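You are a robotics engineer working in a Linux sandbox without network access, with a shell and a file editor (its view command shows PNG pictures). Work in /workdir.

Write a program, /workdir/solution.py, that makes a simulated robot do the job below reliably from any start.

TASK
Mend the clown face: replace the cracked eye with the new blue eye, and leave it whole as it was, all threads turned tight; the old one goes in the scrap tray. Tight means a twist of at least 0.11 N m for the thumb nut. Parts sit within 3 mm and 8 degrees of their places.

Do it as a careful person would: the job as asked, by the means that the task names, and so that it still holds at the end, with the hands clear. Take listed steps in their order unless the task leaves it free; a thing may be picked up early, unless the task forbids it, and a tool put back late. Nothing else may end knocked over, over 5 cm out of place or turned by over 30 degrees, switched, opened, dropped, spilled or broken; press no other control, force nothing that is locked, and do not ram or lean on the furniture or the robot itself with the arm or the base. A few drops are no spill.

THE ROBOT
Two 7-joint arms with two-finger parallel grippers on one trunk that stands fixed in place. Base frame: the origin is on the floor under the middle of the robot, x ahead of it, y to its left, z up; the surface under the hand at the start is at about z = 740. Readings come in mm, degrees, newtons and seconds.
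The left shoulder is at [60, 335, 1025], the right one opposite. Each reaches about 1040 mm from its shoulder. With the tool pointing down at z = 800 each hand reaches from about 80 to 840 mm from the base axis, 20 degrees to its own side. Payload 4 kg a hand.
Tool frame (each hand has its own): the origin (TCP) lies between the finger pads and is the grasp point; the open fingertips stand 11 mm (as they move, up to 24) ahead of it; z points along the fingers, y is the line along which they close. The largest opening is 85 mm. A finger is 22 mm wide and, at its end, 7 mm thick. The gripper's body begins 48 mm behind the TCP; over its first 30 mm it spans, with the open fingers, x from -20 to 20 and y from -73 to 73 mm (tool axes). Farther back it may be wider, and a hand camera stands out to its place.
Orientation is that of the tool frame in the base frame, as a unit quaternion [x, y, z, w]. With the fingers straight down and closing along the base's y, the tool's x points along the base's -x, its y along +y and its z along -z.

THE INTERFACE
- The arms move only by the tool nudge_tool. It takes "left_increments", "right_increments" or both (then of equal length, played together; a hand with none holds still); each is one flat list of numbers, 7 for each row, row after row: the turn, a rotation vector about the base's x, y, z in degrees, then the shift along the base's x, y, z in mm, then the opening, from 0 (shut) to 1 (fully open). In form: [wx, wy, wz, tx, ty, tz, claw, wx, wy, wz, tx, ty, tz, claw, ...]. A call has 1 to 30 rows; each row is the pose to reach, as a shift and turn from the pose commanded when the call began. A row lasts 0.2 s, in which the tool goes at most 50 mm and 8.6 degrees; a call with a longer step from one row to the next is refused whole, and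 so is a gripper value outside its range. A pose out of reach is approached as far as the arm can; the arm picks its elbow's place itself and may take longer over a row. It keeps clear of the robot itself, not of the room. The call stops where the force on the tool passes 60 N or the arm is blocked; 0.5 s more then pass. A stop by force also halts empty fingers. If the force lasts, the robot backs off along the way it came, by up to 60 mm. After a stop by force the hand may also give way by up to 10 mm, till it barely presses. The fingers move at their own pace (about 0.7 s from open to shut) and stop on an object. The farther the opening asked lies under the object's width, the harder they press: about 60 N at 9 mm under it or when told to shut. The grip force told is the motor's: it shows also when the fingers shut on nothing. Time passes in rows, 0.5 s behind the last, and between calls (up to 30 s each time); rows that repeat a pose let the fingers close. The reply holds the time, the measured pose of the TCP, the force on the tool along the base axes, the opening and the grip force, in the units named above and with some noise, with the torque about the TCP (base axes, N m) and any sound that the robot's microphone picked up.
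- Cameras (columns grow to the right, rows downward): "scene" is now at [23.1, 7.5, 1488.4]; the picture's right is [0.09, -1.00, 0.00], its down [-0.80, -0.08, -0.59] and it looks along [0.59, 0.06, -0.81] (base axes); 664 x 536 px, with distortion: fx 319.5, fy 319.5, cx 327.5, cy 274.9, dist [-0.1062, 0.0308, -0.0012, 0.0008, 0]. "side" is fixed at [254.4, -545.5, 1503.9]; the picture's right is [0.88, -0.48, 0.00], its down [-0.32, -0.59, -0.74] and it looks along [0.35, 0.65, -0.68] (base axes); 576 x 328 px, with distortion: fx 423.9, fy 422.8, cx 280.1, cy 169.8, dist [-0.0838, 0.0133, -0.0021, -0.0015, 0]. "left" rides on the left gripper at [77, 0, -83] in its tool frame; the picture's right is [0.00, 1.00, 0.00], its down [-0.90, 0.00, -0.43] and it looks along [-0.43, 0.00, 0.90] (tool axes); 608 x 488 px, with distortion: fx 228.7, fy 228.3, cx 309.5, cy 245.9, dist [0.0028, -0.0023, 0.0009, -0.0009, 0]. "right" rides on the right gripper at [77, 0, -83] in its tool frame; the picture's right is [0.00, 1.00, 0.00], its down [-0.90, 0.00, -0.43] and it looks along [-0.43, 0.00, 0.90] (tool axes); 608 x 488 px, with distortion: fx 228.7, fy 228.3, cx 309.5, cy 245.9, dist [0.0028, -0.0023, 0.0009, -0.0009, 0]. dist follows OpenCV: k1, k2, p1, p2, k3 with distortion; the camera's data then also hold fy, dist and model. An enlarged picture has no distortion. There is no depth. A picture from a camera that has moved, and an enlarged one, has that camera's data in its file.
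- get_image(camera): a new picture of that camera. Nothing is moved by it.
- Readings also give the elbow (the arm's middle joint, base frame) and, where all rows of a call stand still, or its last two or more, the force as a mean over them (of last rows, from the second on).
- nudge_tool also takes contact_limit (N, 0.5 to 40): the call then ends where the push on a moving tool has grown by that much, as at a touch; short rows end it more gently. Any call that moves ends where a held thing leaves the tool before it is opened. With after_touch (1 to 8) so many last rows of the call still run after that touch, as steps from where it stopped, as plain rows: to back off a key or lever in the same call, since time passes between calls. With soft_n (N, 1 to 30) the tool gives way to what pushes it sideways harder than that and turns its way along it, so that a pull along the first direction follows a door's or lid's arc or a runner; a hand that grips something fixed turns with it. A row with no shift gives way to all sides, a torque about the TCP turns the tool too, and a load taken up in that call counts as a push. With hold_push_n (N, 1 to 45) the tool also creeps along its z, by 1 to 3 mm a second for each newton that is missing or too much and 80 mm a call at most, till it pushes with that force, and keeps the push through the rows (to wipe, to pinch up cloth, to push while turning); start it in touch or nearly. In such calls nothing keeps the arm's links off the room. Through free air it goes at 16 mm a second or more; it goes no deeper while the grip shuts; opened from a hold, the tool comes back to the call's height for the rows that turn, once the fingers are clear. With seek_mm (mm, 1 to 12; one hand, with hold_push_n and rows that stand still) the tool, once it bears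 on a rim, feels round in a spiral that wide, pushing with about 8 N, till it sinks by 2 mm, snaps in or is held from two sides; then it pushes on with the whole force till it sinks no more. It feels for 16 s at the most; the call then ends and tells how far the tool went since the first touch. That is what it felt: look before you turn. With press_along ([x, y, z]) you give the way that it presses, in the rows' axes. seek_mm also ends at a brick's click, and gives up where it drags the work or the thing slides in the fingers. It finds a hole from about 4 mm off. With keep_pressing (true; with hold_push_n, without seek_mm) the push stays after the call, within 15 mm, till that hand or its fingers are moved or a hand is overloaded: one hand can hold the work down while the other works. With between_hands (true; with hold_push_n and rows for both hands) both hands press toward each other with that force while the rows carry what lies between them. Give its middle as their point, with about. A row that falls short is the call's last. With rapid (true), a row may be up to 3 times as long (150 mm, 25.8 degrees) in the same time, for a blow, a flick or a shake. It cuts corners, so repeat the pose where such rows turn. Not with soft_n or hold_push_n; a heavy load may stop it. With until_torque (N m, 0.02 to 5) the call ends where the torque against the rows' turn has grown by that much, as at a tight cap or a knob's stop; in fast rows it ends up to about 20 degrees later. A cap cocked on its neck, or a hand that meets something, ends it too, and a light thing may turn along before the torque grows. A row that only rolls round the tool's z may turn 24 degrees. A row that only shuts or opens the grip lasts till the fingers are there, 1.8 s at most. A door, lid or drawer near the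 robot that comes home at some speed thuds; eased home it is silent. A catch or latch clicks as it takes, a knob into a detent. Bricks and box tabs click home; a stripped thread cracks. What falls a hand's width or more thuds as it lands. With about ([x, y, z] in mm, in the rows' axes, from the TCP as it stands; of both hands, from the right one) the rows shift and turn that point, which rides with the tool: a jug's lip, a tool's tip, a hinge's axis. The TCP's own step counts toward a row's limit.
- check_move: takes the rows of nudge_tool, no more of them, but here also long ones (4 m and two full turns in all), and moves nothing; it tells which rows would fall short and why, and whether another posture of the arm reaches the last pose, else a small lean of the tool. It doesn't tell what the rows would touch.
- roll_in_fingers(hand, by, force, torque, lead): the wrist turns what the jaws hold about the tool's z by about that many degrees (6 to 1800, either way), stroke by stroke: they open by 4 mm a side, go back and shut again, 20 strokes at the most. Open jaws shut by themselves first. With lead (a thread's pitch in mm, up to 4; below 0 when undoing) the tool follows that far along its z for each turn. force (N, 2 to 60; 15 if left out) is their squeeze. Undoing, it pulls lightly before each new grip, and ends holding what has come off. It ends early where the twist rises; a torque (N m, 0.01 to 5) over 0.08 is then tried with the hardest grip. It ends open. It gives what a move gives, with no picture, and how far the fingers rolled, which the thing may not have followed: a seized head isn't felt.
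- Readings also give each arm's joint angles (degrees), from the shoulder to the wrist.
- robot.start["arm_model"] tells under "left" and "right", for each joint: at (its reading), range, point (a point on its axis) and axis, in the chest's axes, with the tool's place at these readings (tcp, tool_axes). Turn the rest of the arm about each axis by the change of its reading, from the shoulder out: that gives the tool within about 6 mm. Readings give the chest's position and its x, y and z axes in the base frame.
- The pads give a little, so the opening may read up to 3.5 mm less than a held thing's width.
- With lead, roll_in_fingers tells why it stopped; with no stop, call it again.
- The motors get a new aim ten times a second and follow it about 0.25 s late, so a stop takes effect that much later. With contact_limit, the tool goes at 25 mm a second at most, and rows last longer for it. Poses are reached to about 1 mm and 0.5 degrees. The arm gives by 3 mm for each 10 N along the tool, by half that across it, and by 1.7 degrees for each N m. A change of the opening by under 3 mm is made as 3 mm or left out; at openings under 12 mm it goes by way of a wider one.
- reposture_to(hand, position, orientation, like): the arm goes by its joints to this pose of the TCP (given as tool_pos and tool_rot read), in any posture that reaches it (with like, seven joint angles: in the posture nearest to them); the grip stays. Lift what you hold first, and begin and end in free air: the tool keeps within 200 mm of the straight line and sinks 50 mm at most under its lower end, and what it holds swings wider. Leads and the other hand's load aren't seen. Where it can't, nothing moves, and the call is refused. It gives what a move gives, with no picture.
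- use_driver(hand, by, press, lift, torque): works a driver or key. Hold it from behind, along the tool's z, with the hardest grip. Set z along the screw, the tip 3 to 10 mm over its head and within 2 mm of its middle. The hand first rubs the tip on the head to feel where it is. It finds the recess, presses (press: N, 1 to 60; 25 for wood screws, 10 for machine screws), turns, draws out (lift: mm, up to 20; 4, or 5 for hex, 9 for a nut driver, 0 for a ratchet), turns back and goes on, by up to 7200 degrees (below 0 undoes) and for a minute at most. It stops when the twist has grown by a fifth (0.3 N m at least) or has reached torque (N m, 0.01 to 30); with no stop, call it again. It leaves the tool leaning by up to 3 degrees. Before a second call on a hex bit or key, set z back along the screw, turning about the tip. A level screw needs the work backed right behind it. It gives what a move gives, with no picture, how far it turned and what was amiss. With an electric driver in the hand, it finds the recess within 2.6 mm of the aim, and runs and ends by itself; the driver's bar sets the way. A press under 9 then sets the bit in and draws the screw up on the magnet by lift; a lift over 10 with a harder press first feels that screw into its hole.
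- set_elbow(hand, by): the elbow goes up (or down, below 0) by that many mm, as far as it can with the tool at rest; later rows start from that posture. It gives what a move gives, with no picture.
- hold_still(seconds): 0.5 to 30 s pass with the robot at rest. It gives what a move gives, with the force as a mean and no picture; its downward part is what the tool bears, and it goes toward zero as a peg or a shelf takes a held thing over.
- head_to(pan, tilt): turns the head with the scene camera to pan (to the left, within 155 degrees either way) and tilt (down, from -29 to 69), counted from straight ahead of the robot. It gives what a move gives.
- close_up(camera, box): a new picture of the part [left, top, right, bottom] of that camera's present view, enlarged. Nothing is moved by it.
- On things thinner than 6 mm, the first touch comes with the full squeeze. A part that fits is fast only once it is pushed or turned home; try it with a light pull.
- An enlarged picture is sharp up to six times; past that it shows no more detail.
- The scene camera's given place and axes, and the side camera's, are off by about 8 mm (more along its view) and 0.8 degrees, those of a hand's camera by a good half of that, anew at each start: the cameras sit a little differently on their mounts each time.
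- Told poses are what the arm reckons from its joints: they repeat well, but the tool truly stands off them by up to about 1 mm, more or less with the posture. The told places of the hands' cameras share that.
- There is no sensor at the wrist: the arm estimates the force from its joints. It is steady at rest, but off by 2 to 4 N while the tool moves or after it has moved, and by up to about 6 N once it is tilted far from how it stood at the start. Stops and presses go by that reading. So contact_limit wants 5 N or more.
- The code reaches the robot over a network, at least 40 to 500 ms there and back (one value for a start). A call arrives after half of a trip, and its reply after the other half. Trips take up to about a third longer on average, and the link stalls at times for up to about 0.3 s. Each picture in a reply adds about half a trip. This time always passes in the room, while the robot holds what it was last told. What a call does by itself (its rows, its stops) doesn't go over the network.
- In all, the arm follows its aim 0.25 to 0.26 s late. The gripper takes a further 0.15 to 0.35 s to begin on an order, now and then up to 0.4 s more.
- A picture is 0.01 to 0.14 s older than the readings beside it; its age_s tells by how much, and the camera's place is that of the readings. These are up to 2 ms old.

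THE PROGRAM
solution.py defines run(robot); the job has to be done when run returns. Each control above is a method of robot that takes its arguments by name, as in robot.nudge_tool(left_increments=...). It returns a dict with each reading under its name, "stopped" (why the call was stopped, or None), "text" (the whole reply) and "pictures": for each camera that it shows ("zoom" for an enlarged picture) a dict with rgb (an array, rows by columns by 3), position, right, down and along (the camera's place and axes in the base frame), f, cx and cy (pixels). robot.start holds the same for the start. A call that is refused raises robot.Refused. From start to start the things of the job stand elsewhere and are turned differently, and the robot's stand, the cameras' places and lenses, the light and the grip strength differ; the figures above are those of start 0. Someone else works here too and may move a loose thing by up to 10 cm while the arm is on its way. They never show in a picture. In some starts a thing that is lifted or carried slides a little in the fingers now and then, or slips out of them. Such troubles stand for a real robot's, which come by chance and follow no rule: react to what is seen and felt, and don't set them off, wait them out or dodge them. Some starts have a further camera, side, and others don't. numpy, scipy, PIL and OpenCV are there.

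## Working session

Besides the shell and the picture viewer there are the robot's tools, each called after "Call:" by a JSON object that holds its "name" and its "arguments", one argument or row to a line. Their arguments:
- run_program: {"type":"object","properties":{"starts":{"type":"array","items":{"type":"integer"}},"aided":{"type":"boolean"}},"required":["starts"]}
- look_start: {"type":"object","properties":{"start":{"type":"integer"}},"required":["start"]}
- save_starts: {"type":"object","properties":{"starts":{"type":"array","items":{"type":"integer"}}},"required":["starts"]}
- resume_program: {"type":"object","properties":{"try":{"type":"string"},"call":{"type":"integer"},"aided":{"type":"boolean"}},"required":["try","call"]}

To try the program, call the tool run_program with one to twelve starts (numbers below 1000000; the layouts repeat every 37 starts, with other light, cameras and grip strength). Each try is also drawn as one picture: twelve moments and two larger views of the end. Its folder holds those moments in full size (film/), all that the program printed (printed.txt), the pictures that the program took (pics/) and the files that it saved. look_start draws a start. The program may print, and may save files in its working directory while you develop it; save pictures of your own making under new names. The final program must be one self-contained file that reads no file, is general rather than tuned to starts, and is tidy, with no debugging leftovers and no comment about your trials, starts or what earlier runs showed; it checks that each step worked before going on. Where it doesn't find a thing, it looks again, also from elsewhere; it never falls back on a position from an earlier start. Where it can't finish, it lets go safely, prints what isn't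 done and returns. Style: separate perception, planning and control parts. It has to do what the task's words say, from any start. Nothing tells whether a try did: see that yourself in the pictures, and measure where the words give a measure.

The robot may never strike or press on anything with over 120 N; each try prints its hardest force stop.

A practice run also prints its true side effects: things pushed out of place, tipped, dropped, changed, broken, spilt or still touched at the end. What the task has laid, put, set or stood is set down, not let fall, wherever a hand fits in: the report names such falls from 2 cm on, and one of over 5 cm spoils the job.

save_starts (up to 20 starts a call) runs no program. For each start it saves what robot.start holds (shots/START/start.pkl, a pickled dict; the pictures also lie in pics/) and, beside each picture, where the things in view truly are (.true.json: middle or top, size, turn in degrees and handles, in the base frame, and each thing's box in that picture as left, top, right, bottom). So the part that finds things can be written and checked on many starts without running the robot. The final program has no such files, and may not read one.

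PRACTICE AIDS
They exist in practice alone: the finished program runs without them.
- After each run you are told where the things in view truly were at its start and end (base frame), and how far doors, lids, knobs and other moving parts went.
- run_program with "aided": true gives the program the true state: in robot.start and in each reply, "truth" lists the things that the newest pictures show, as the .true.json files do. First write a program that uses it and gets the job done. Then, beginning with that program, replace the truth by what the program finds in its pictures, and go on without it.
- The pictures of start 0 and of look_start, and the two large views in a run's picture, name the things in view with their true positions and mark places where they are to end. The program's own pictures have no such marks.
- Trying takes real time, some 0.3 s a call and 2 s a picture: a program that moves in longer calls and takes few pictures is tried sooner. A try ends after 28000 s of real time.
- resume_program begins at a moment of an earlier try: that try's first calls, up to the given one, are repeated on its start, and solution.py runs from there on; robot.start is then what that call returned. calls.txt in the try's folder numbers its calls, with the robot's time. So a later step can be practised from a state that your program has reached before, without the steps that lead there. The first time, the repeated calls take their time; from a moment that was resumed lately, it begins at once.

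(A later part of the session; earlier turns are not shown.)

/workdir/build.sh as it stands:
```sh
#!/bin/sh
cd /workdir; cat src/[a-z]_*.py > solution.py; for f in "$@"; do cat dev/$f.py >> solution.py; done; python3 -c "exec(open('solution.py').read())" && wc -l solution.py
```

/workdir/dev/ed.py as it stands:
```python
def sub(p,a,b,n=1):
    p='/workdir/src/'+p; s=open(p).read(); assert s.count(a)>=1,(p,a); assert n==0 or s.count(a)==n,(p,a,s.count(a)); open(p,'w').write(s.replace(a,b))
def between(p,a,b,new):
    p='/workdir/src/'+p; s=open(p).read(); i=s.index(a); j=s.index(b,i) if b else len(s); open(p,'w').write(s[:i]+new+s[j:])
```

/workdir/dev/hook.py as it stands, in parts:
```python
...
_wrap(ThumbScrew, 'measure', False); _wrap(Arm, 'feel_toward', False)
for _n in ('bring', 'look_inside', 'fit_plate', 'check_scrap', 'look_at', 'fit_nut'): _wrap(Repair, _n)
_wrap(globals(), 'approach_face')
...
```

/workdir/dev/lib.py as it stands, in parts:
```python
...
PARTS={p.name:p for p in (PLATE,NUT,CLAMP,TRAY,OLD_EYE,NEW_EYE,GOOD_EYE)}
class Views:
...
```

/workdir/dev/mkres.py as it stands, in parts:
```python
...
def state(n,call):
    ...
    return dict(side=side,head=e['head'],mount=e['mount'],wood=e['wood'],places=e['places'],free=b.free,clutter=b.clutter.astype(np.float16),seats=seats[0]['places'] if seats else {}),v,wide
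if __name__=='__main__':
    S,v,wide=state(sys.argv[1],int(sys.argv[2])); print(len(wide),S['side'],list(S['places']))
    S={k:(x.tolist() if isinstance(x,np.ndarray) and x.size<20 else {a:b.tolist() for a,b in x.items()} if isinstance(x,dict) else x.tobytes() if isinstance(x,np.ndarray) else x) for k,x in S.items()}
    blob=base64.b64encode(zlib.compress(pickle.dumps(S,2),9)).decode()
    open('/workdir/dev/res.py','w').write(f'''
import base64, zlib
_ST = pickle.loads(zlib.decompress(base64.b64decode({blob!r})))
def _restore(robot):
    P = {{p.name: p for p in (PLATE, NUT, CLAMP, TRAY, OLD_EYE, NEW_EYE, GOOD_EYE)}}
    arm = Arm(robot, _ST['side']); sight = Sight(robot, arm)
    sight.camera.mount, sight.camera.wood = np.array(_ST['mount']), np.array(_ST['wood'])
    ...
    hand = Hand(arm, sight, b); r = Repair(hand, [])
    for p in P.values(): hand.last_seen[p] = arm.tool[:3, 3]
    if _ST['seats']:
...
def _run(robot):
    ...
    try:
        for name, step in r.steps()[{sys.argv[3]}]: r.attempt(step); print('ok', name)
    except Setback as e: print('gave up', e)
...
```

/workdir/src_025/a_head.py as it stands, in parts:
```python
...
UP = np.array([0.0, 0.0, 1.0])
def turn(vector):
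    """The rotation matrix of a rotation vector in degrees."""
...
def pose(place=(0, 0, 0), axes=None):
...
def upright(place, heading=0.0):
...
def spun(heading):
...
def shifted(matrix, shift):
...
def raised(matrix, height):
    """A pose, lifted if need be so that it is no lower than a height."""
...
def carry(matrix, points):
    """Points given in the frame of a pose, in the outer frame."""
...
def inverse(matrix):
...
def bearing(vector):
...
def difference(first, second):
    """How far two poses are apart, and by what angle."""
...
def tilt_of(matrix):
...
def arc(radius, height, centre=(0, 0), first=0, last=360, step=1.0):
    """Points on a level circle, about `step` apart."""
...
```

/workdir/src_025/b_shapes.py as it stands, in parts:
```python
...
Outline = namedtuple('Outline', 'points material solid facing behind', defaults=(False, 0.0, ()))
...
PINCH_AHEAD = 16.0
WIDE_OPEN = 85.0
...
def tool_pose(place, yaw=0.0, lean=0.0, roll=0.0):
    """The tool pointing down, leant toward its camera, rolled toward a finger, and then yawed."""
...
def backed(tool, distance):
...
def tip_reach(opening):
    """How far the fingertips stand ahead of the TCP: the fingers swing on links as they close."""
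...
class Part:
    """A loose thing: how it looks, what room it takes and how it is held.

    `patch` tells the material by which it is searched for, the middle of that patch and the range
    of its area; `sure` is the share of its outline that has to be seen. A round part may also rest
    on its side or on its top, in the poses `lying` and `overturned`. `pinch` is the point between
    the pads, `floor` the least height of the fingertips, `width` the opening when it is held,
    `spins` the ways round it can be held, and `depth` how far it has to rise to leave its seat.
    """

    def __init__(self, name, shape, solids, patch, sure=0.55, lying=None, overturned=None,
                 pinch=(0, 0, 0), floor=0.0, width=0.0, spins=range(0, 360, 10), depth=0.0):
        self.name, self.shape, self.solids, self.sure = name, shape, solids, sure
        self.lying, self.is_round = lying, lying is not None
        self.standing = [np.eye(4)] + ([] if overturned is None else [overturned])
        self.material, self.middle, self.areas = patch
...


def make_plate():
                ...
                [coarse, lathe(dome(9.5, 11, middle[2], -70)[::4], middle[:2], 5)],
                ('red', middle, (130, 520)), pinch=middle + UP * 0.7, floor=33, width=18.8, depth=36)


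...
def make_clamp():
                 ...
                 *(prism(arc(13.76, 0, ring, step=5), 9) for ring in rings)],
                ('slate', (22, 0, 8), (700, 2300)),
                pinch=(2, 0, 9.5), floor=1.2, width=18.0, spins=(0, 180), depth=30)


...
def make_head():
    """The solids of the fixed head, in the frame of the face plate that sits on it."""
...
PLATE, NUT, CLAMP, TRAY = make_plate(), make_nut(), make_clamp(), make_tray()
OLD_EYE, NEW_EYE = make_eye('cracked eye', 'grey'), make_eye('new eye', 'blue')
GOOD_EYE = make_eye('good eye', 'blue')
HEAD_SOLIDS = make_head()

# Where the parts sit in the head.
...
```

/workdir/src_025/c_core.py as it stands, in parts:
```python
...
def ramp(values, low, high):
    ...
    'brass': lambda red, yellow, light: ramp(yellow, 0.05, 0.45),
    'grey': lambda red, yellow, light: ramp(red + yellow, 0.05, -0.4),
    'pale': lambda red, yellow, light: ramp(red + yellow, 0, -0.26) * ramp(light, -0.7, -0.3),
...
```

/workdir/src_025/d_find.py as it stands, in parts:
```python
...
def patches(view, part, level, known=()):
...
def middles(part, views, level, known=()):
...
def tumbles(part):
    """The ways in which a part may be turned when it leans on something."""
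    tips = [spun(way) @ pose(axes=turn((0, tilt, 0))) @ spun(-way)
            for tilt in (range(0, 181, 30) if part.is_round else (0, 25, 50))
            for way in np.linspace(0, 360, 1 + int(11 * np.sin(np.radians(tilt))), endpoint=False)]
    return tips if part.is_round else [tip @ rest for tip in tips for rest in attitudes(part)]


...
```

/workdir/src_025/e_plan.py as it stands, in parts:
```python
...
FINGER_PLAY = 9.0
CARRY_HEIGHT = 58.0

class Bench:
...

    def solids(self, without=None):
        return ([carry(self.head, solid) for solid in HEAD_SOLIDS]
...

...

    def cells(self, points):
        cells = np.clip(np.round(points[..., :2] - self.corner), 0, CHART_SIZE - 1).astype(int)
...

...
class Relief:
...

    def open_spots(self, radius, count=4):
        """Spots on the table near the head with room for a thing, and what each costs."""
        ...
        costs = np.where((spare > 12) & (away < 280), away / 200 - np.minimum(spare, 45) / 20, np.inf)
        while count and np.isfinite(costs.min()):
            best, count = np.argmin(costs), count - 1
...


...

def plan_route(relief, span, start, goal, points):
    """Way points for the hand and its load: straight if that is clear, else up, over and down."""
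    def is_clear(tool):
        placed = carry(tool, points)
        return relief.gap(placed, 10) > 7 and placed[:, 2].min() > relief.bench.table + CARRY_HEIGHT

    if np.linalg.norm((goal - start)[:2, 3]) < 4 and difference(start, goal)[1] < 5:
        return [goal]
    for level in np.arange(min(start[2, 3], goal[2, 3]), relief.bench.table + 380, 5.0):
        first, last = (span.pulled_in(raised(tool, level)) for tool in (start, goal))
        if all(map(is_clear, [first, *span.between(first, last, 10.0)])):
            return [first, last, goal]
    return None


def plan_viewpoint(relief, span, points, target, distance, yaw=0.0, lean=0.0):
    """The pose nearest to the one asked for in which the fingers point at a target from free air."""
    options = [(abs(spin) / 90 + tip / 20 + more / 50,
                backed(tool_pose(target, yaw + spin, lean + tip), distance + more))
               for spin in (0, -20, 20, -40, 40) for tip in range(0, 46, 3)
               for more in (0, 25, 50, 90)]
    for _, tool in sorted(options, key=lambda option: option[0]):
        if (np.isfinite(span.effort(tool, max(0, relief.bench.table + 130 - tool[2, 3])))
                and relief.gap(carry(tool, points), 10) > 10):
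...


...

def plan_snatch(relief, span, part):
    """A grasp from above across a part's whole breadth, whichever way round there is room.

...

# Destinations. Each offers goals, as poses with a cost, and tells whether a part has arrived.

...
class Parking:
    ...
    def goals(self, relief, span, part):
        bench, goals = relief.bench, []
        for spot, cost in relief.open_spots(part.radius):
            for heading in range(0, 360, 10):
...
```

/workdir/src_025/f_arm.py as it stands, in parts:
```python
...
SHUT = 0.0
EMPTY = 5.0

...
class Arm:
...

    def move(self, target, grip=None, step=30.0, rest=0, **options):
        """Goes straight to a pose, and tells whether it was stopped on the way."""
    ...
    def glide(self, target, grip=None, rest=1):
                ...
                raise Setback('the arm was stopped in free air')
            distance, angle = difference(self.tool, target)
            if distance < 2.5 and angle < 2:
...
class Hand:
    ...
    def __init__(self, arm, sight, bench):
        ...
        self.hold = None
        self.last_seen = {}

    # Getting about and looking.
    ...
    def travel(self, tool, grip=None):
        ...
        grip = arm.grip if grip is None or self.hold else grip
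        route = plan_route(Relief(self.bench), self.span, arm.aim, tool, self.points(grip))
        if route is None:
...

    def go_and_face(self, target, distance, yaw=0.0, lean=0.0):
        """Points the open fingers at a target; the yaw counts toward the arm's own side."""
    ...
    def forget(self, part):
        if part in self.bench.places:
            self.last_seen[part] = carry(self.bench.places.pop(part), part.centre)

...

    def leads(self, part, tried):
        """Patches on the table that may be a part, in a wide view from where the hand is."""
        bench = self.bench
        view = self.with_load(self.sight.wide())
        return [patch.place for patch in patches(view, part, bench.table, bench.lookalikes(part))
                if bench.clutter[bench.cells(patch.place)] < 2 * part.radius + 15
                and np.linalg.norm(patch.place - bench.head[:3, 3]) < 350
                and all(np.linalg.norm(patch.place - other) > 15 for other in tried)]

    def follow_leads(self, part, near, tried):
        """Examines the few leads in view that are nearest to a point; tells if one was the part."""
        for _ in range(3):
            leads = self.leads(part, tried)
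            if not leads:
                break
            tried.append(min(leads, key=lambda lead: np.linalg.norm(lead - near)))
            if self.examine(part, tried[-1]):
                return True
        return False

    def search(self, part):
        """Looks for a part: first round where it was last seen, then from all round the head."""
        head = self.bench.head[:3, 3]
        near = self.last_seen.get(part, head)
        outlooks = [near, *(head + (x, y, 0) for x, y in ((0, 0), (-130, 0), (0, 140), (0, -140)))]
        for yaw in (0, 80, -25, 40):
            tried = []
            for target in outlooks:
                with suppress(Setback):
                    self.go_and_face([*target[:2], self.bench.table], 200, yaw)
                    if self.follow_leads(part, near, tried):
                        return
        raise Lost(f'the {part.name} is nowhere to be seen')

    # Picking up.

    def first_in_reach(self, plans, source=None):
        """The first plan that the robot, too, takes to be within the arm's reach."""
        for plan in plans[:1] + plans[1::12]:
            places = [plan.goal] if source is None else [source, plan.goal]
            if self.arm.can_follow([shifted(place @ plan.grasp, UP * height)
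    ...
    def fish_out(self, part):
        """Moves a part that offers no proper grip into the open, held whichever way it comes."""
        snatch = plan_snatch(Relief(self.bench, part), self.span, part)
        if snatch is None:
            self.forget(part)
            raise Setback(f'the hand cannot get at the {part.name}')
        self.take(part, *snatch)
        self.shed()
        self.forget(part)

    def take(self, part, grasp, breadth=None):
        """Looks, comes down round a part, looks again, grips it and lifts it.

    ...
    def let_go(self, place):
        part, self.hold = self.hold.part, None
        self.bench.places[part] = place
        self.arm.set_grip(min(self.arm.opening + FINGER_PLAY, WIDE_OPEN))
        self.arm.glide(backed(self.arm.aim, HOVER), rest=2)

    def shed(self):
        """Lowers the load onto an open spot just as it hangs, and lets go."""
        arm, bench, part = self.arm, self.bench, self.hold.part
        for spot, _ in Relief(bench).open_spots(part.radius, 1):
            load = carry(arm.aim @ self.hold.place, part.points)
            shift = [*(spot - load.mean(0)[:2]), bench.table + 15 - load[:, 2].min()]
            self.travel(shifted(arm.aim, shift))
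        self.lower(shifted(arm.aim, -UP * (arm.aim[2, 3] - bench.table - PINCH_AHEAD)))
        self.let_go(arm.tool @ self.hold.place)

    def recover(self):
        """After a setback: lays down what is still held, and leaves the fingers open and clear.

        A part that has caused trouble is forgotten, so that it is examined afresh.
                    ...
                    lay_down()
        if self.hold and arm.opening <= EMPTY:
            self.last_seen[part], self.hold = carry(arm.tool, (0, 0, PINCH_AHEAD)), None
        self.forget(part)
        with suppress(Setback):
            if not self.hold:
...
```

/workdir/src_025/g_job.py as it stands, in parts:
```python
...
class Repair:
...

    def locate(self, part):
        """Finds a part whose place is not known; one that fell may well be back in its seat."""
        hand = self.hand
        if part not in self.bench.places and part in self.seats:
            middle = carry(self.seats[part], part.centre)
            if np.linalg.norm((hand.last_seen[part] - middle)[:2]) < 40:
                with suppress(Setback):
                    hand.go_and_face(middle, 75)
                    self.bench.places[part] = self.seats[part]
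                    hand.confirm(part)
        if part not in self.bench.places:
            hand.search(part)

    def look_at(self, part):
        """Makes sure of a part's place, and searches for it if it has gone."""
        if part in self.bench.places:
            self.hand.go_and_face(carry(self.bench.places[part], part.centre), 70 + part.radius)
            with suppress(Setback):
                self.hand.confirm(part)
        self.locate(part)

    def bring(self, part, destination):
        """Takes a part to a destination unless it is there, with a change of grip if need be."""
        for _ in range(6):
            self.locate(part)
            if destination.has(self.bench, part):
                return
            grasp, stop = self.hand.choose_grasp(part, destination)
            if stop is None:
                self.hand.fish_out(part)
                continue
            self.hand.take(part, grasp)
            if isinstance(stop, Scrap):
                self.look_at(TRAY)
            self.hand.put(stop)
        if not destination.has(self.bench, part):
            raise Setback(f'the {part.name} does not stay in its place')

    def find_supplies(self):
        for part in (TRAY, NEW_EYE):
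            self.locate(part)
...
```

View /tmp/m.png

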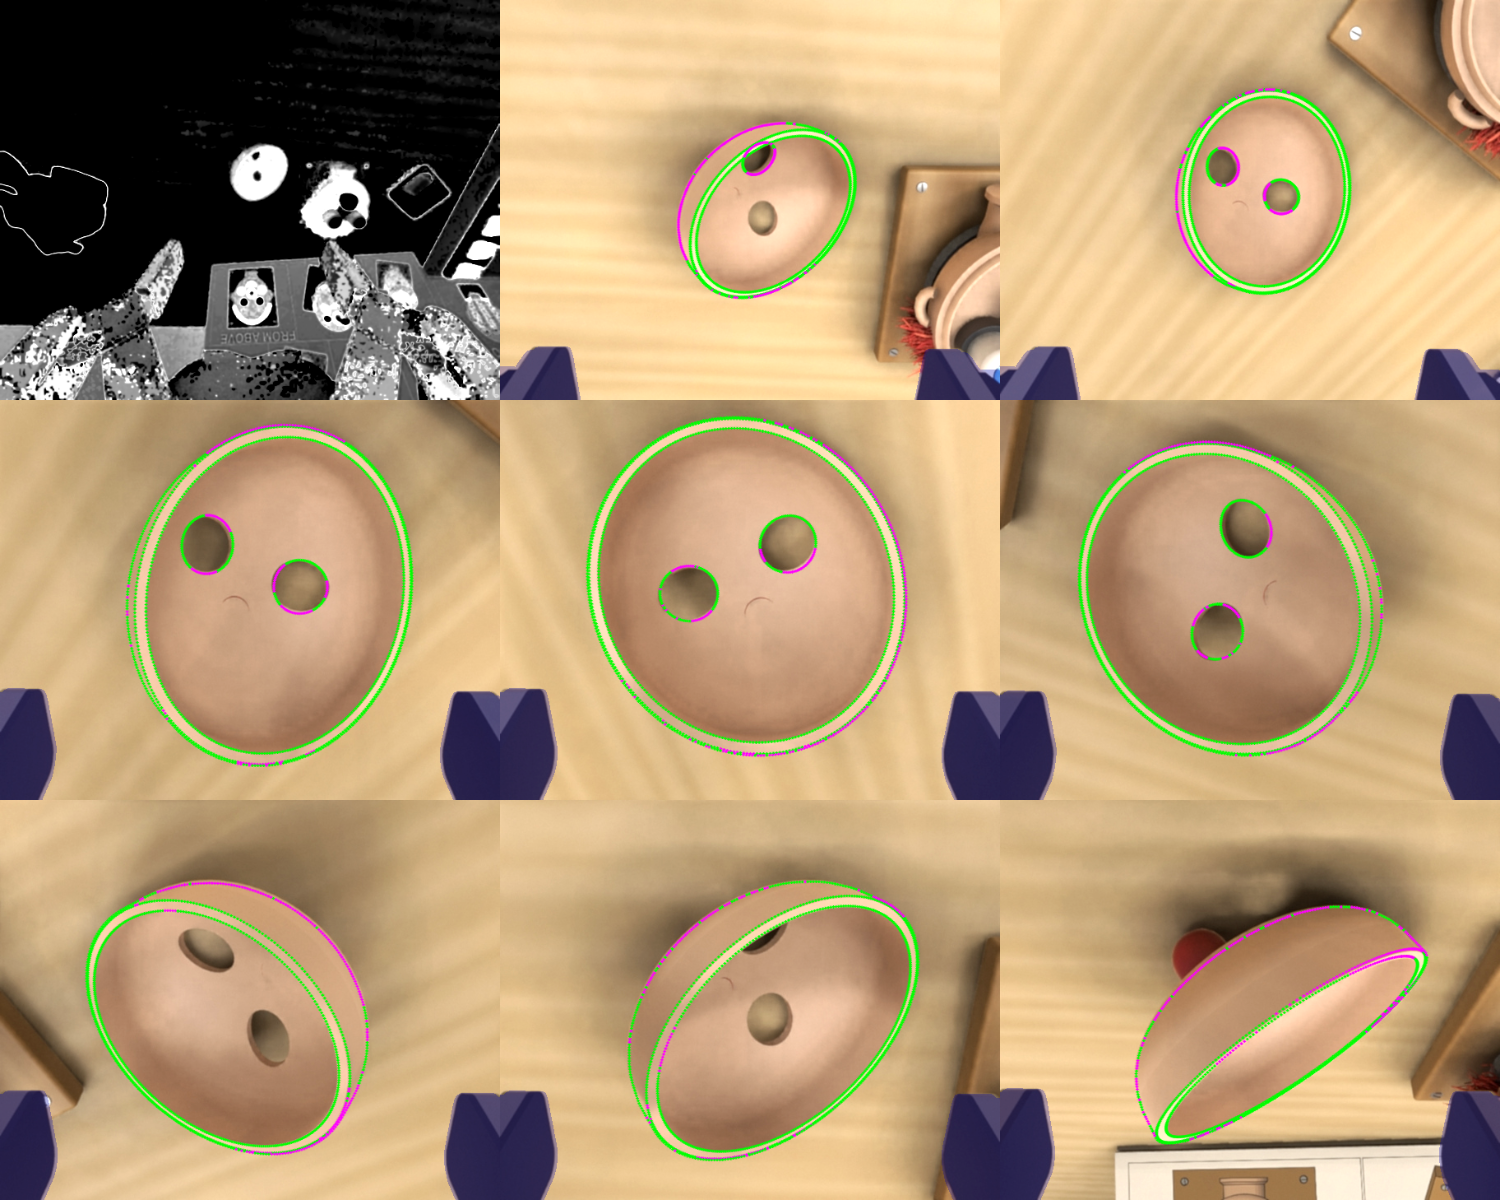

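```bash
cd /workdir && cat > /tmp/e1.py <<'E'
exec(open('/workdir/dev/ed.py').read())
# ---- shapes
between('b_shapes.py','    `patch` tells the material','        self.name, self.shape','''    `patch` tells the material by which it is searched for, the middle of that patch and the range
    of its area; `sure` is the share of its outline that has to be seen. A round part may also rest
    on its side or on its top, in the poses `lying` and `overturned`; `tilts` are those at which it
    is looked for when it is not at rest. `pinch` is the point between the pads, `floor` the least
    height of the fingertips, `width` the opening when it is held, `spins` the ways round it can be
    held, and `depth` how far it has to rise to leave its seat.
    """

    def __init__(self, name, shape, solids, patch, sure=0.55, lying=None, overturned=None,
                 tilts=range(0, 181, 30), pinch=(0, 0, 0), floor=0.0, width=0.0,
                 spins=range(0, 360, 10), depth=0.0):
''')
sub('b_shapes.py',"self.lying, self.is_round = lying, lying is not None","self.lying, self.is_round, self.tilts = lying, lying is not None, tilts")
sub('b_shapes.py',"""                ('red', middle, (130, 520)), pinch=middle + UP * 0.7, floor=33, width=18.8, depth=36)
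""","""                ('red', middle, (130, 520)), tilts=(0, 25, 50),
                pinch=middle + UP * 0.7, floor=33, width=18.8, depth=36)


def make_overturned(plate):
    \"\"\"The face plate as it looks when it has fallen on its nose: a bowl with a thin rim.\"\"\"
    rims = [arc(1, 0, step=0.02) * size for size in ((47.2, 42.2, 0), (44.3, 39.4, 0))]
    return Part(plate.name, [Outline(rim, None, facing=-0.2) for rim in rims], plate.solids,
                ('skin', (0, 0, 9), (3000, 9000)), sure=0.65, tilts=(125, 150))
""")
sub('b_shapes.py',"""                ('slate', (22, 0, 8), (700, 2300)),
                pinch=(2, 0, 9.5), floor=1.2, width=18.0, spins=(0, 180), depth=30)
""","""                ('slate', (22, 0, 8), (700, 2300)), tilts=(0, 25, 50),
                pinch=(2, 0, 9.5), floor=1.2, width=18.0, spins=(0, 180), depth=30)


def make_upended(clamp):
    \"\"\"The eye clamp as it looks when it has come to stand on its edge.\"\"\"
    solids = clamp.solids
    shape = [Outline(solid, 'grey', True, behind=solids[:index] + solids[index + 1:])
             for index, solid in enumerate(solids)]
    return Part(clamp.name, shape, solids, ('slate', (22, 0, 4.5), (300, 1600)), tilts=(70, 90))
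""")
sub('b_shapes.py',"HEAD_SOLIDS = make_head()\n","""BOWL = make_overturned(PLATE)
GUISES = {PLATE: [BOWL], CLAMP: [make_upended(CLAMP)]}
HEAD_SOLIDS = make_head()
""")
sub('c_core.py',"    'grey': lambda","    'skin': lambda red, yellow, light: ramp(red - yellow, 0.03, 0.13) * ramp(yellow, -0.26, -0.16),\n    'grey': lambda")
sub('d_find.py',"""    tips = [spun(way) @ pose(axes=turn((0, tilt, 0))) @ spun(-way)
            for tilt in (range(0, 181, 30) if part.is_round else (0, 25, 50))
""","""    tips = [spun(way) @ pose(axes=turn((0, tilt, 0))) @ spun(-way) for tilt in part.tilts
""")
# ---- planning
sub('e_plan.py',"CARRY_HEIGHT = 58.0","CARRY_HEIGHT = 40.0")
between('e_plan.py','    def solids(self, without','    def cells(self','''    def head_solids(self):
        return [carry(self.head, solid) for solid in HEAD_SOLIDS]

    def solids(self, without=None):
        return self.head_solids() + self.solids_of(part for part in self.places
                                                   if part is not without)

    def lookalikes(self, part):
        """The solids of the known things that could be taken for a part."""
        solids = self.solids_of(other for other in self.places if other is not part
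                                and (other is PLATE or other.material == part.material))
        return solids + self.head_solids() if part is BOWL else solids

''')
between('e_plan.py','    def open_spots','        while count and','''    def open_spots(self, span, radius, count=4):
        """Spots near the head and in easy reach with room for a thing, and what each costs."""
        bench = self.bench
        room = ndimage.distance_transform_edt(bench.free & (self.heights[1] < bench.table + 8))
        spots = np.dstack(np.indices(room.shape))[::10, ::10].reshape(-1, 2) + bench.corner
        spare = room[bench.cells(spots)] - radius
        away, stretch = (np.linalg.norm(spots - point[:2], axis=1)
                         for point in (bench.head[:, 3], span.shoulder))
        costs = np.where((spare > 12) & (away < 280) & (stretch < span.LENGTH - 30),
                         away / 200 - np.minimum(spare, 45) / 20, np.inf)
''')
sub('e_plan.py',"relief.open_spots(part.radius)","relief.open_spots(span, part.radius)")
between('e_plan.py','def plan_route','def plan_viewpoint','''def plan_route(relief, span, start, goal, points):
    """Way points from over one pose to over another, for the hand and its load; None if blocked.

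    The way is straight, and rises only as far as it must, so that what slips has little to fall.
    """
    def rise_needed(tool):
        placed = carry(tool, points)
        return max(0.0, 7 - relief.gap(placed, 10),
                   relief.bench.table + CARRY_HEIGHT - placed[:, 2].min())

    way = [start, *span.between(start, goal, 20.0)]
    levels = np.array([tool[2, 3] for tool in way])
    slopes = 20.0 * np.abs(np.subtract.outer(*[np.arange(len(way))] * 2))
    while levels.max() < relief.bench.table + 380:
        route = [span.pulled_in(raised(tool, level)) for tool, level in zip(way, levels)]
        rises = np.ceil([rise_needed(tool) for tool in route])
        if not rises.any():
            return route
        levels = np.max(levels + rises - slopes, axis=1)
    return None


''')
between('e_plan.py','def plan_snatch','# Destinations.','''def pinches(part, place):
    """Poses of the tool, from above, in which its pads would close squarely on a piece of a part.

    Each comes with a cost and the breadth of that piece.
    """
    for yaw, lean, roll in product(range(0, 360, 15), (0, 12, -12), (0, 12, -12)):
        frame = tool_pose(carry(place, part.centre), yaw, lean, roll)
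        x, y, z = carry(inverse(frame) @ place, part.points).T
        for aside, depth in product(np.arange(x.min() + 4, x.max() - 3, 4), (7, 11, 15)):
            middle = np.abs(x - aside) < 5
            tip = z[middle].min() + depth
            gripped, near = y[middle & (z < tip - 2)], y[(np.abs(x - aside) < 13) & (z < tip + 2)]
            breadth = np.ptp(near)
            if 8 < breadth < WIDE_OPEN - FINGER_PLAY:
                tool = frame @ pose((aside, near.min() + breadth / 2, tip - tip_reach(breadth)))
                wedge = breadth - np.ptp(gripped)
                yield wedge + (breadth + abs(aside)) / 8 - depth / 4, tool, breadth


def wall_pinches(place):
    """The same for the wall of the overturned plate, with the fingers slanting along its rim."""
    for angle, slant, yaw in product(np.radians(range(0, 360, 10)), (58, -58), (0, 180)):
        outward = np.array([np.cos(angle), np.sin(angle), 0])
        wall = upright(outward * [44, 39, 0] + UP * 6, bearing(outward / [44, 39, 1]) - 90)
        yield 0.0, backed(place @ wall @ pose(axes=turn((0, slant, 0))) @ spun(yaw), 16), 21.0


def plan_shedding(relief, span, part, grasp, width):
    """A plan to lay down a part that is held anyhow, as nearly at rest as the hand can get it."""
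    bench, held = relief.bench, inverse(grasp)
    turns = np.array([tool_pose((0, 0, 0), *angles) for angles
                      in product(range(0, 360, 30), range(-70, 71, 10), range(-28, 29, 14))])
    tilts = np.degrees(np.arccos(np.clip(turns[:, 2] @ held[:, 2], -1, 1)))
    unrest = np.min([np.abs(tilts - tilt_of(rest)) for rest in attitudes(part)], axis=0)
    lowest = np.min(turns[:, 2, :3] @ carry(held, part.points).T, axis=1)
    centres = turns[:, :2, :3] @ carry(held, part.centre)
    options = []
    for spot, cost in relief.open_spots(span, part.radius):
        tools = turns.copy()
        tools[:, :3, 3] = np.c_[spot - centres, bench.table + 2 - lowest]
        options += zip(cost + unrest / 4 + work_effort(bench, span, tools), tools)
    for cost, tool in sorted(options, key=lambda option: option[0]):
        if np.isfinite(cost) and np.isfinite(relief.crowding(tool, width)):
            return Plan(cost, grasp, tool @ held)
    return None


def plan_snatch(relief, span, part):
    """A rough grasp by which a part can be moved into the open, and its breadth; or None."""
    place = relief.bench.places[part]
    options = [(cost + work_effort(relief.bench, span, tool), tool, breadth) for cost, tool, breadth
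               in (wall_pinches(place) if part is BOWL else pinches(part, place))]
    choices = []
    for cost, tool, breadth in sorted(options, key=lambda option: option[0]):
        if len(choices) == 20 or np.isinf(cost):
            break
        cost, grasp = cost + relief.crowding(tool, breadth), inverse(place) @ tool
        shedding = np.isfinite(cost) and plan_shedding(relief, span, part, grasp, breadth)
        if shedding:
            choices.append((cost + shedding.cost, grasp, breadth))
    return min(choices, key=lambda choice: choice[0])[1:] if choices else None


''')
# ---- control
sub('f_arm.py',"EMPTY = 5.0","EMPTY = 2.0")
between('f_arm.py','    def move(self','            distance, angle = difference(self.tool, target)','''    def move(self, target, grip=None, step=30.0, rest=0, way=None, **options):
        """Goes to a pose, straight or by a given way, and tells whether it was stopped."""
        tools = (way or self.span.between(self.aim, target, step)) + [target] * rest
        rows = [(tool, self.grip if grip is None else grip) for tool in tools]
        size = 30 if difference(self.aim, target)[1] < 150 else 20
        return any(self.play(rows[at:at + size], **options) for at in range(0, len(rows), size))

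    def glide(self, target, grip=None, rest=1, way=None):
        """A move through free air, which also keeps the aim true to where the tool is."""
        for path in (way, None):
            if self.move(target, grip, rest=rest, way=path):
                raise Setback('the arm was stopped in free air')
''')
between('f_arm.py','        route = plan_route','    def go_and_face','''        if np.linalg.norm((tool - arm.aim)[:2, 3]) > 4 or difference(arm.aim, tool)[1] > 5:
            route = plan_route(Relief(self.bench), self.span, arm.aim, tool, self.points(grip))
            if route is None:
                raise Setback('there is no clear way')
            if difference(arm.aim, route[0])[0] > 1:
                arm.glide(route[0], rest=0)
            arm.glide(route[-1], grip, rest=0, way=route[1:])
        arm.glide(tool, grip, rest=2)

''')
sub('f_arm.py',"self.last_seen[part] = carry(self.bench.places.pop(part), part.centre)","self.last_seen[part.name] = carry(self.bench.places.pop(part), part.centre)")
between('f_arm.py','    def leads(self','    # Picking up.','''    def leads(self, part, tried):
        """Patches on the table or the head that may be a part, in a wide view from here."""
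        bench = self.bench
        view = self.with_load(self.sight.wide())
        return [patch.place for level, radius in ((bench.table, 440), (bench.head[2, 3], 55))
                for patch in patches(view, part, level, bench.lookalikes(part))
                if bench.clutter[bench.cells(patch.place)] < 2 * part.radius + 15
                and np.linalg.norm(patch.place[:2] - bench.head[:2, 3]) < radius
                and all(np.linalg.norm(patch.place - other) > 15 for other in tried)]

    def follow_leads(self, part, near, tried):
        """Examines the few leads in view that are nearest to a point; tells if one was the part."""
        for _ in range(3):
            leads = self.leads(part, tried)
            if not leads:
                break
            tried.append(min(leads, key=lambda lead: np.linalg.norm((lead - near)[:2])))
            with suppress(Setback):
                if self.examine(part, tried[-1]):
                    return True
        return False

    def search(self, part):
        """Looks for a part: first round where it was last seen, then from all round the head.

        Gives the part, or the guise in which it was found.
        """
        head, looks = self.bench.head[:3, 3], [part, *GUISES.get(part, [])]
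        near = self.last_seen.get(part.name, head)
        outlooks = [near, *(head + (x, y, 0) for x, y in ((0, 0), (-130, 0), (0, 140), (0, -140)))]
        for yaw in (0, 80, -25, 40):
            tried = {look: [] for look in looks}
            for target, look in product(outlooks, looks):
                with suppress(Setback):
                    self.go_and_face([*target[:2], self.bench.table], 200, yaw)
                    if self.follow_leads(look, near, tried[look]):
                        return look
        raise Lost(f'the {part.name} is nowhere to be seen')

''')
between('f_arm.py','        snatch = plan_snatch','    def take(self','''        snatch = plan_snatch(Relief(self.bench, part), self.span, part)
        try:
            if snatch is None:
                raise Setback(f'the hand cannot get at the {part.name}')
            self.take(part, *snatch)
            self.shed()
        finally:
            self.forget(part)

''')
between('f_arm.py','    def shed(self','    def recover','''    def shed(self):
        """Lays the load down however it is held: on an open spot, or failing that right here."""
        arm, bench, hold = self.arm, self.bench, self.hold
        plan = plan_shedding(Relief(bench), self.span, hold.part, inverse(hold.place), arm.opening)
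        if plan:
            with suppress(Setback):
                self.travel(shifted(plan.goal @ plan.grasp, UP * 15))
        if arm.opening <= EMPTY:
            raise Setback('the part slipped out of the fingers')
        self.lower(shifted(arm.aim, -UP * (arm.aim[2, 3] - bench.table - PINCH_AHEAD)))
        self.let_go(arm.tool @ hold.place)

''')
sub('f_arm.py',"""        if self.hold and arm.opening <= EMPTY:
            self.last_seen[part], self.hold = carry(arm.tool, (0, 0, PINCH_AHEAD)), None
""","""        if self.hold and arm.opening <= EMPTY:
            self.last_seen[part.name], self.hold = carry(arm.tool, (0, 0, PINCH_AHEAD)), None
            self.fallen.add(part)
""")
sub('f_arm.py',"        self.last_seen = {}\n","        self.last_seen, self.fallen = {}, set()\n")
sub('f_arm.py',"        self.bench.places[part] = place\n        self.arm.set_grip","        self.bench.places[part] = place\n        self.fallen.discard(part)\n        self.arm.set_grip")
# ---- job
between('g_job.py','    def locate(self','    def find_supplies','''    def locate(self, part):
        """Finds a part whose place is not known, and rights it if it is found in another guise.

        One that fell may well be back in its seat.
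        """
        hand = self.hand
        if part not in self.bench.places and part in self.seats:
            middle = carry(self.seats[part], part.centre)
            if np.linalg.norm((hand.last_seen[part.name] - middle)[:2]) < 40:
                with suppress(Setback):
                    hand.go_and_face(middle, 75)
                    self.bench.places[part] = self.seats[part]
                    hand.confirm(part)
        for _ in range(4):
            if part in self.bench.places:
                return
            found = hand.search(part)
            if found is not part:
                hand.fish_out(found)
        raise Setback(f'the {part.name} does not come to lie right')

    def look_at_tray(self):
        """Makes sure of the scrap tray's place, and searches for it if it has gone."""
        if TRAY in self.bench.places:
            self.hand.go_and_face(carry(self.bench.places[TRAY], TRAY.centre), 72)
            with suppress(Setback):
                self.hand.confirm(TRAY)
        self.locate(TRAY)

    def bring(self, part, destination):
        """Takes a part to a destination unless it is there, with a change of grip if need be.

        What has fallen into the scrap tray is taken up and set down properly, if it can be.
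        """
        hand = self.hand
        for _ in range(6):
            self.locate(part)
            arrived = destination.has(self.bench, part)
            if arrived and not (part is OLD_EYE and part in hand.fallen):
                return
            grasp, stop = hand.choose_grasp(part, destination)
            if stop is None and arrived:
                return
            if stop is None:
                hand.fish_out(part)
                continue
            hand.take(part, grasp)
            if isinstance(stop, Scrap):
                self.look_at_tray()
            hand.put(stop)
        raise Setback(f'the {part.name} does not stay in its place')

''')
sub('g_job.py',"self.look_at(TRAY)","self.look_at_tray()")
E
python3 /tmp/e1.py && sed -i "s/'look_at', /'look_at_tray', /" dev/hook.py && sed -i "s/relief.open_spots(part.radius)/relief.open_spots(span, part.radius)/" dev/inject.py && sed -i 's/hand.last_seen\[p\]/hand.last_seen[p.name]/' dev/mkres.py && ./build.sh && cat > /tmp/c.py <<'E'
import sys; sys.argv=['x']; __name__='m'
exec(open('/workdir/dev/mkres.py').read())
import time
def mk(n,c):
    S,v,w=state(n,c); b=Bench(S['head']); b.places={PARTS[k]:p for k,p in S['places'].items()}; b.free,b.clutter=S['free'],S['clutter'].astype(np.float32)
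    return b,Span({'chest position':[0,0,1025],'chest axes':np.eye(3)},S['side'])
def show(b,span,part):
    t=time.time(); r=Relief(b,part); s=plan_snatch(r,span,part)
    if s is None: print(part.name,'NONE',time.time()-t); return
    tool=b.places[part]@s[0]; p=plan_shedding(r,span,part,s[0],s[1])
    print(part.name,'t%.1f'%(time.time()-t),'pinch',carry(s[0],(0,0,16)),'breadth %.1f'%s[1],tool[:3,3],np.round(span.angles(tool)),'-> tilt %.0f'%tilt_of(p.goal),(p.goal@p.grasp)[:3,3],np.round(span.angles(p.goal@p.grasp)))
E
cat > /tmp/d.py <<'E'
exec(open('/tmp/c.py').read())
b,span=mk('025_6',210); b.places[CLAMP]=upright((465.4,-86.7,739.9),82.4); show(b,span,CLAMP)
b,span=mk('025_17',334); b.places[CLAMP]=upright((504.7,41.2,739.5),109.9); show(b,span,CLAMP)
for n,c in (('025_17',256),('025_15',169),('025_15',318)):
    b,span=mk(n,c); show(b,span,OLD_EYE if c==169 else NEW_EYE)
b,span=mk('025_10',237); show(b,span,CLAMP)
b,span=mk('025_0',366); V=Views('026_start0'); vs=[V.view(e) for e in V.L]
t=time.time(); print([p.place for p in patches(vs[0],BOWL,b.table,b.lookalikes(BOWL))]); m=middles(BOWL,vs[1:3],b.table,b.lookalikes(BOWL)); print(m)
f=recognise(BOWL,m[0],vs[1:3],b.table,b.solids()); print(f.score,tilt_of(f.place),time.time()-t); b.places[BOWL]=f.place; show(b,span,BOWL)
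E
python3 /tmp/d.py
```

```text
1927 solution.py
eye clamp t1.5 pinch [30.01 20.72 10.5 ] breadth 27.4 [448.83 -54.21 766.4 ] [-15.  -0.   0.] -> tilt 0 [693.1  185.1  768.41] [ 0. -0.  0.]
eye clamp t1.5 pinch [ 29.9  -19.65  10.51] breadth 27.3 [513.    76.   766.01] [30. -0.  0.] -> tilt 0 [536.37 114.14 768.02] [-0. -0.  0.]
new eye t1.3 pinch [-4.75  1.8  14.19] breadth 37.4 [646.05 -10.14 823.72] [15. -0.  0.] -> tilt 93 [583.02 117.21 773.95] [-0. -0.  0.]
cracked eye t1.2 pinch [-3.83 -1.41 15.03] breadth 37.3 [ 642.1  -100.92  771.99] [ 75. -12.   0.] -> tilt 94 [497.94 -76.76 774.41] [ -0. -10.  -0.]
new eye t1.4 pinch [5.79 0.85 2.6 ] breadth 24.6 [622.36  19.21 822.5 ] [-30.  -0.   0.] -> tilt 93 [656.26 177.27 777.07] [ 0. 10.  0.]
eye clamp t1.5 pinch [19.26  5.95  5.32] breadth 57.6 [606.72  57.14 767.78] [-75.  12.   0.] -> tilt 6 [513.12 119.31 766.04] [ -0. -10.   0.]
[array([ 559.36, -191.85,  748.78]), array([900.75, -20.73, 748.78]), array([882.05, 347.12, 748.78])]
[array([ 554.44, -192.76,  766.4 ])]
0.9976114649681529 146.02462432598597 44.38321828842163
face plate t1.0 pinch [-15.05  36.65   6.  ] breadth 21.0 [ 591.6  -206.68  791.78] [-101.  -24.   -1.] -> tilt 62 [ 571.26 -185.27  796.78] [-0. 60. -0.]
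```

```bash
cd /workdir && python3 - <<'E'
exec(open('/workdir/dev/ed.py').read())
sub('e_plan.py',"cost + unrest / 4 + work_effort","cost + (unrest / 12) ** 2 + work_effort")
s=open('dev/mkres.py').read()
i=s.index("if __name__"); j=s.index("    open('/workdir/dev/res.py'")
s=s[:i]+'''if __name__=='__main__':
    ALL={}
    for a in sys.argv[1:]:
        n,c,st=a.split(','); S,v,wide=state(n,int(c)); S['steps']=[int(x) for x in st.split(':')]
        t=[float(l.split()[1]) for l in open(f'/workdir/runs/{n.replace("_","_start")}/calls.txt') if l.split()[0]==c][0]; print(a,t,S['side'],list(S['places']))
        ALL[t]={k:(x.tolist() if isinstance(x,np.ndarray) and x.size<20 else {a:b.tolist() for a,b in x.items()} if isinstance(x,dict) else x.tobytes() if isinstance(x,np.ndarray) else x) for k,x in S.items()}
    blob=base64.b64encode(zlib.compress(pickle.dumps(ALL,2),9)).decode()
'''+s[j:]
s=s.replace("_ST = pickle","_ALLST = pickle").replace("def _restore(robot):\n","def _restore(robot):\n    global _ST; _ST = _ALLST[min(_ALLST, key=lambda t: abs(t - robot.start['time']))]\n").replace("r.steps()[{sys.argv[3]}]","r.steps()[slice(*_ST['steps'])]")
open('dev/mkres.py','w').write(s)
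E
python3 /tmp/d.py | tail -1; grep -A4 "INJECT drop" runs/025_start9/out.txt | cut -c1-100;  grep -A4 "INJECT drop" runs/025_start6/out.txt | tail -5 | cut -c1-100; grep -A4 "INJECT drop" runs/025_start15/out.txt | tail -5| cut -c1-100; grep -A4 "INJECT drop" runs/023_start6/out.txt | head -5| cut -c1-100;  grep -A4 "INJECT drop" runs/023_start7/out.txt | head -5| cut -c1-100; grep -A4 "INJECT drop" runs/025_start8/out.txt | tail -5| cut -c1-100;
```

```text
face plate t0.9 pinch [-41.35  13.34   6.  ] breadth 21.0 [ 563.44 -224.22  807.52] [ 35.  34. -25.] -> tilt 52 [ 583.45 -275.5   787.75] [-60. -70.   0.]
[ 258 c132]   INJECT drop ('drop', 'eye clamp', 'Parking', 0.42) [538.8  34.6 857. ]
[ 261 c134]   !! SETBACK the part slipped out of the fingers (injected)
[ 261 c134] recover 
[ 263 c136] bring eye clamp Parking
[ 263 c136]  search eye clamp
[ 346 c199]   INJECT drop ('drop', 'eye clamp', 'Seat', 0.27) [498.9  19.8 838.5]
[ 349 c201]   !! SETBACK the part slipped out of the fingers (injected)
[ 349 c201] recover 
[ 352 c203] bring eye clamp Seat
[ 352 c203]  search eye clamp
[ 551 c368]   INJECT drop ('drop', 'eye clamp', 'Seat', 0.88) [568.3  51.4 856.8]
[ 553 c370]   !! SETBACK the part slipped out of the fingers (injected)
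[ 553 c370] recover 
[ 556 c372] bring eye clamp Seat
[ 557 c374]  = refine eye clamp Fit(0.34 P[581.9  35.3 794.4] h0.1 t0.0) 
[  74 c57]   INJECT drop ('drop', 'face plate', 'Parking', 0) [647.5  35.4 889.5]
[  77 c59]   !! SETBACK the part slipped out of the fingers (injected)
[  77 c59] recover 
[  80 c61] bring face plate Parking
[  81 c63]  = refine face plate Fit(0.43 P[655.8  35.3 792.2] h1.3 t0.0) err[  28.2 -119.7   51.6] y
[  78 c52]   INJECT drop ('drop', 'face plate', 'Parking', 0.35) [588.5  31.8 882.9]
[  81 c54]   !! SETBACK the part slipped out of the fingers (injected)
[  81 c54] recover 
[  84 c56] bring face plate Parking
[  84 c56]  search face plate
[ 366 c195]   INJECT drop ('drop', 'new eye', 'Seat', 0.77) [686.2 -31.1 849.5]
[ 369 c197]   !! SETBACK the part slipped out of the fingers (injected)
[ 369 c197] recover 
[ 372 c199] bring new eye Seat
[ 374 c201]  = refine new eye Fit(0.35 P[662.9 -33.  787.7] h0.1 t0.0) err[ -1.1 -36.    0.7] yaw-90
```

```bash
cd /workdir && python3 dev/mkres.py 025_0,365,9:10 025_9,136,4:5 023_6,61,1:2 023_7,56,1:2 && ./build.sh hook res; rm -f out.txt
```

```text
025_0,365,9:10 642.7 right ['scrap tray', 'good eye', 'cracked eye', 'new eye', 'eye clamp', 'thumb nut']
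025_9,136,4:5 263.4 right ['scrap tray', 'new eye', 'face plate', 'cracked eye', 'good eye', 'thumb nut']
023_6,61,1:2 79.5 left ['scrap tray', 'new eye', 'face plate']
023_7,56,1:2 83.8 left ['scrap tray', 'new eye']
2037 solution.py
```

Call:
{"name": "resume_program", "arguments": {
  "try": "025_start0",
  "call": 365,
  "aided": true
}}

```text
start 0: the program ran to its end; ended at 1549 s after 444 calls; force stops 0; side effects: none; picture: runs/027_start0/film.png
truly, at the start (base frame, mm): blue eye middle [614.0, -47.0, 804.0], turned -90.0 degrees; blue eye middle [492.0, 14.0, 757.0], turned 76.0 degrees; face plate middle [605.0, -65.0, 818.0], turned -90.0 degrees; cracked eye middle [614.0, -83.0, 804.0], turned -90.0 degrees; mend scrap top [593.0, 78.0, 744.0], turned -128.0 degrees; pinned hair strip middle [541.0, 254.0, 756.0], turned 0.0 degrees; pinned hair strip middle [485.0, 254.0, 756.0], turned 0.0 degrees; pinned hair strip middle [597.0, 254.0, 756.0], turned 0.0 degrees; scrap tray middle [593.0, 78.0, 751.0], turned -128.0 degrees; pinned hair strip middle [653.0, 254.0, 756.0], turned 0.0 degrees; pinned hair strip middle [709.0, 254.0, 756.0], turned 0.0 degrees; pinned hair strip middle [765.0, 254.0, 756.0], turned 0.0 degrees; leaflet middle [843.0, -70.0, 873.0], turned -84.0 degrees
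truly, at the end (base frame, mm): blue eye middle [614.0, -47.0, 804.0], turned -90.0 degrees; blue eye middle [614.0, -83.0, 804.0], turned 67.0 degrees; eye clamp middle [602.0, -65.0, 798.0], turned -90.0 degrees; thumb nut middle [584.0, -65.0, 807.0], turned -132.0 degrees; face plate middle [552.0, -201.0, 760.0], turned -175.0 degrees; cracked eye middle [576.0, 73.0, 755.0], turned 85.0 degrees; mend scrap top [592.0, 79.0, 744.0], turned -128.0 degrees; scrap tray middle [592.0, 79.0, 751.0], turned -128.0 degrees; leaflet middle [843.0, -70.0, 873.0], turned -84.0 degrees; purple doll t-shirt middle [633.0, -552.0, 761.0], its own corners (two of the hem, then the upper outer ends) [[572.0, -631.0, 742.0], [622.0, -616.0, 762.0], [727.0, -631.0, 743.0], [596.0, -459.0, 741.0]], the middle of its top edge [720.0, -581.0, 748.0], 26% lying open; pinned hair strip middle [485.0, 254.0, 756.0], turned 0.0 degrees; pinned hair strip middle [541.0, 254.0, 756.0], turned 0.0 degrees; pinned hair strip middle [597.0, 254.0, 756.0], turned 0.0 degrees; doll eye box middle [485.0, 670.0, 748.0], turned -6.0 degrees; pinned hair strip middle [653.0, 254.0, 756.0], turned 0.0 degrees
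gave up the face plate is not where it should be
```

Call:
{"name": "resume_program", "arguments": {
  "try": "025_start9",
  "call": 136,
  "aided": true
}}

```text
start 9: the program ran to its end; ended at 1036 s after 254 calls; force stops 0; side effects: none; picture: runs/028_start9/film.png
truly, at the start (base frame, mm): blue eye middle [614.0, 3.0, 804.0], turned -90.0 degrees; blue eye middle [627.0, 150.0, 757.0], turned -8.0 degrees; face plate middle [605.0, -15.0, 818.0], turned -90.0 degrees; cracked eye middle [614.0, -33.0, 804.0], turned -90.0 degrees; mend scrap top [582.0, -158.0, 744.0], turned -146.0 degrees; pinned hair strip middle [485.0, 304.0, 756.0], turned 0.0 degrees; pinned hair strip middle [541.0, 304.0, 756.0], turned 0.0 degrees; pinned hair strip middle [597.0, 304.0, 756.0], turned 0.0 degrees; pinned hair strip middle [653.0, 304.0, 756.0], turned 0.0 degrees; pinned hair strip middle [709.0, 304.0, 756.0], turned 0.0 degrees; pinned hair strip middle [765.0, 304.0, 756.0], turned 0.0 degrees; scrap tray middle [582.0, -158.0, 751.0], turned -146.0 degrees; leaflet middle [778.0, -42.0, 873.0], turned -89.0 degrees
truly, at the end (base frame, mm): blue eye middle [614.0, 3.0, 804.0], turned -90.0 degrees; blue eye middle [627.0, 150.0, 757.0], turned -8.0 degrees; eye clamp middle [431.0, 53.0, 760.0], turned -158.0 degrees; thumb nut middle [575.0, 105.0, 745.0], turned -176.0 degrees; face plate middle [434.0, -14.0, 766.0], turned -90.0 degrees; cracked eye middle [614.0, -33.0, 804.0], turned -90.0 degrees; mend scrap top [582.0, -158.0, 744.0], turned -146.0 degrees; scrap tray middle [582.0, -158.0, 751.0], turned -146.0 degrees; pinned hair strip middle [485.0, 304.0, 756.0], turned 0.0 degrees; leaflet middle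 [901.0, 9.0, 873.0], turned -89.0 degrees; pinned hair strip middle [541.0, 304.0, 756.0], turned 0.0 degrees; purple doll t-shirt middle [633.0, -502.0, 761.0], its own corners (two of the hem, then the upper outer ends) [[572.0, -581.0, 742.0], [622.0, -566.0, 762.0], [727.0, -581.0, 743.0], [596.0, -409.0, 741.0]], the middle of its top edge [720.0, -531.0, 748.0], 26% lying open; pinned hair strip middle [597.0, 304.0, 756.0], turned 0.0 degrees; pinned hair strip middle [653.0, 304.0, 756.0], turned 0.0 degrees
gave up the eye clamp is nowhere to be seen
```

Call:
{"name": "resume_program", "arguments": {
  "try": "023_start6",
  "call": 61,
  "aided": true
}}

```text
start 6: the program ran to its end; ended at 938 s after 358 calls; force stops 0; side effects: none; picture: runs/029_start6/film.png
truly, at the start (base frame, mm): blue eye middle [678.0, 204.0, 757.0], turned 167.0 degrees; face plate middle [655.0, 35.0, 818.0], turned -90.0 degrees; cracked eye middle [664.0, 17.0, 804.0], turned -90.0 degrees; mend scrap top [540.0, 98.0, 744.0], turned -101.0 degrees; pinned hair strip middle [535.0, 354.0, 756.0], turned 0.0 degrees; pinned hair strip middle [591.0, 354.0, 756.0], turned 0.0 degrees; pinned hair strip middle [647.0, 354.0, 756.0], turned 0.0 degrees; scrap tray middle [540.0, 98.0, 751.0], turned -101.0 degrees; pinned hair strip middle [703.0, 354.0, 756.0], turned 0.0 degrees; pinned hair strip middle [759.0, 354.0, 756.0], turned 0.0 degrees; pinned hair strip middle [815.0, 354.0, 756.0], turned 0.0 degrees
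truly, at the end (base frame, mm): blue eye middle [664.0, 53.0, 804.0], turned -90.0 degrees; blue eye middle [679.0, 212.0, 757.0], turned 175.0 degrees; eye clamp middle [652.0, 35.0, 798.0], turned -90.0 degrees; thumb nut middle [634.0, 35.0, 807.0], turned -90.0 degrees; face plate middle [628.0, 155.0, 767.0], turned 83.0 degrees; cracked eye middle [664.0, 17.0, 804.0], turned -91.0 degrees; mend scrap top [540.0, 98.0, 744.0], turned -101.0 degrees; scrap tray middle [540.0, 98.0, 751.0], turned -101.0 degrees; pinned hair strip middle [647.0, 354.0, 756.0], turned 0.0 degrees; pinned hair strip middle [591.0, 354.0, 756.0], turned 0.0 degrees; pinned hair strip middle [703.0, 354.0, 756.0], turned 0.0 degrees; pinned hair strip middle [535.0, 354.0, 756.0], turned 0.0 degrees; pinned hair strip middle [759.0, 354.0, 756.0], turned 0.0 degrees; pinned hair strip middle [815.0, 354.0, 756.0], turned 0.0 degrees; leaflet middle [899.0, -10.0, 873.0], turned -98.0 degrees; leaflet middle [946.0, 498.0, 873.0], turned -90.0 degrees
gave up the face plate is not where it should be
```

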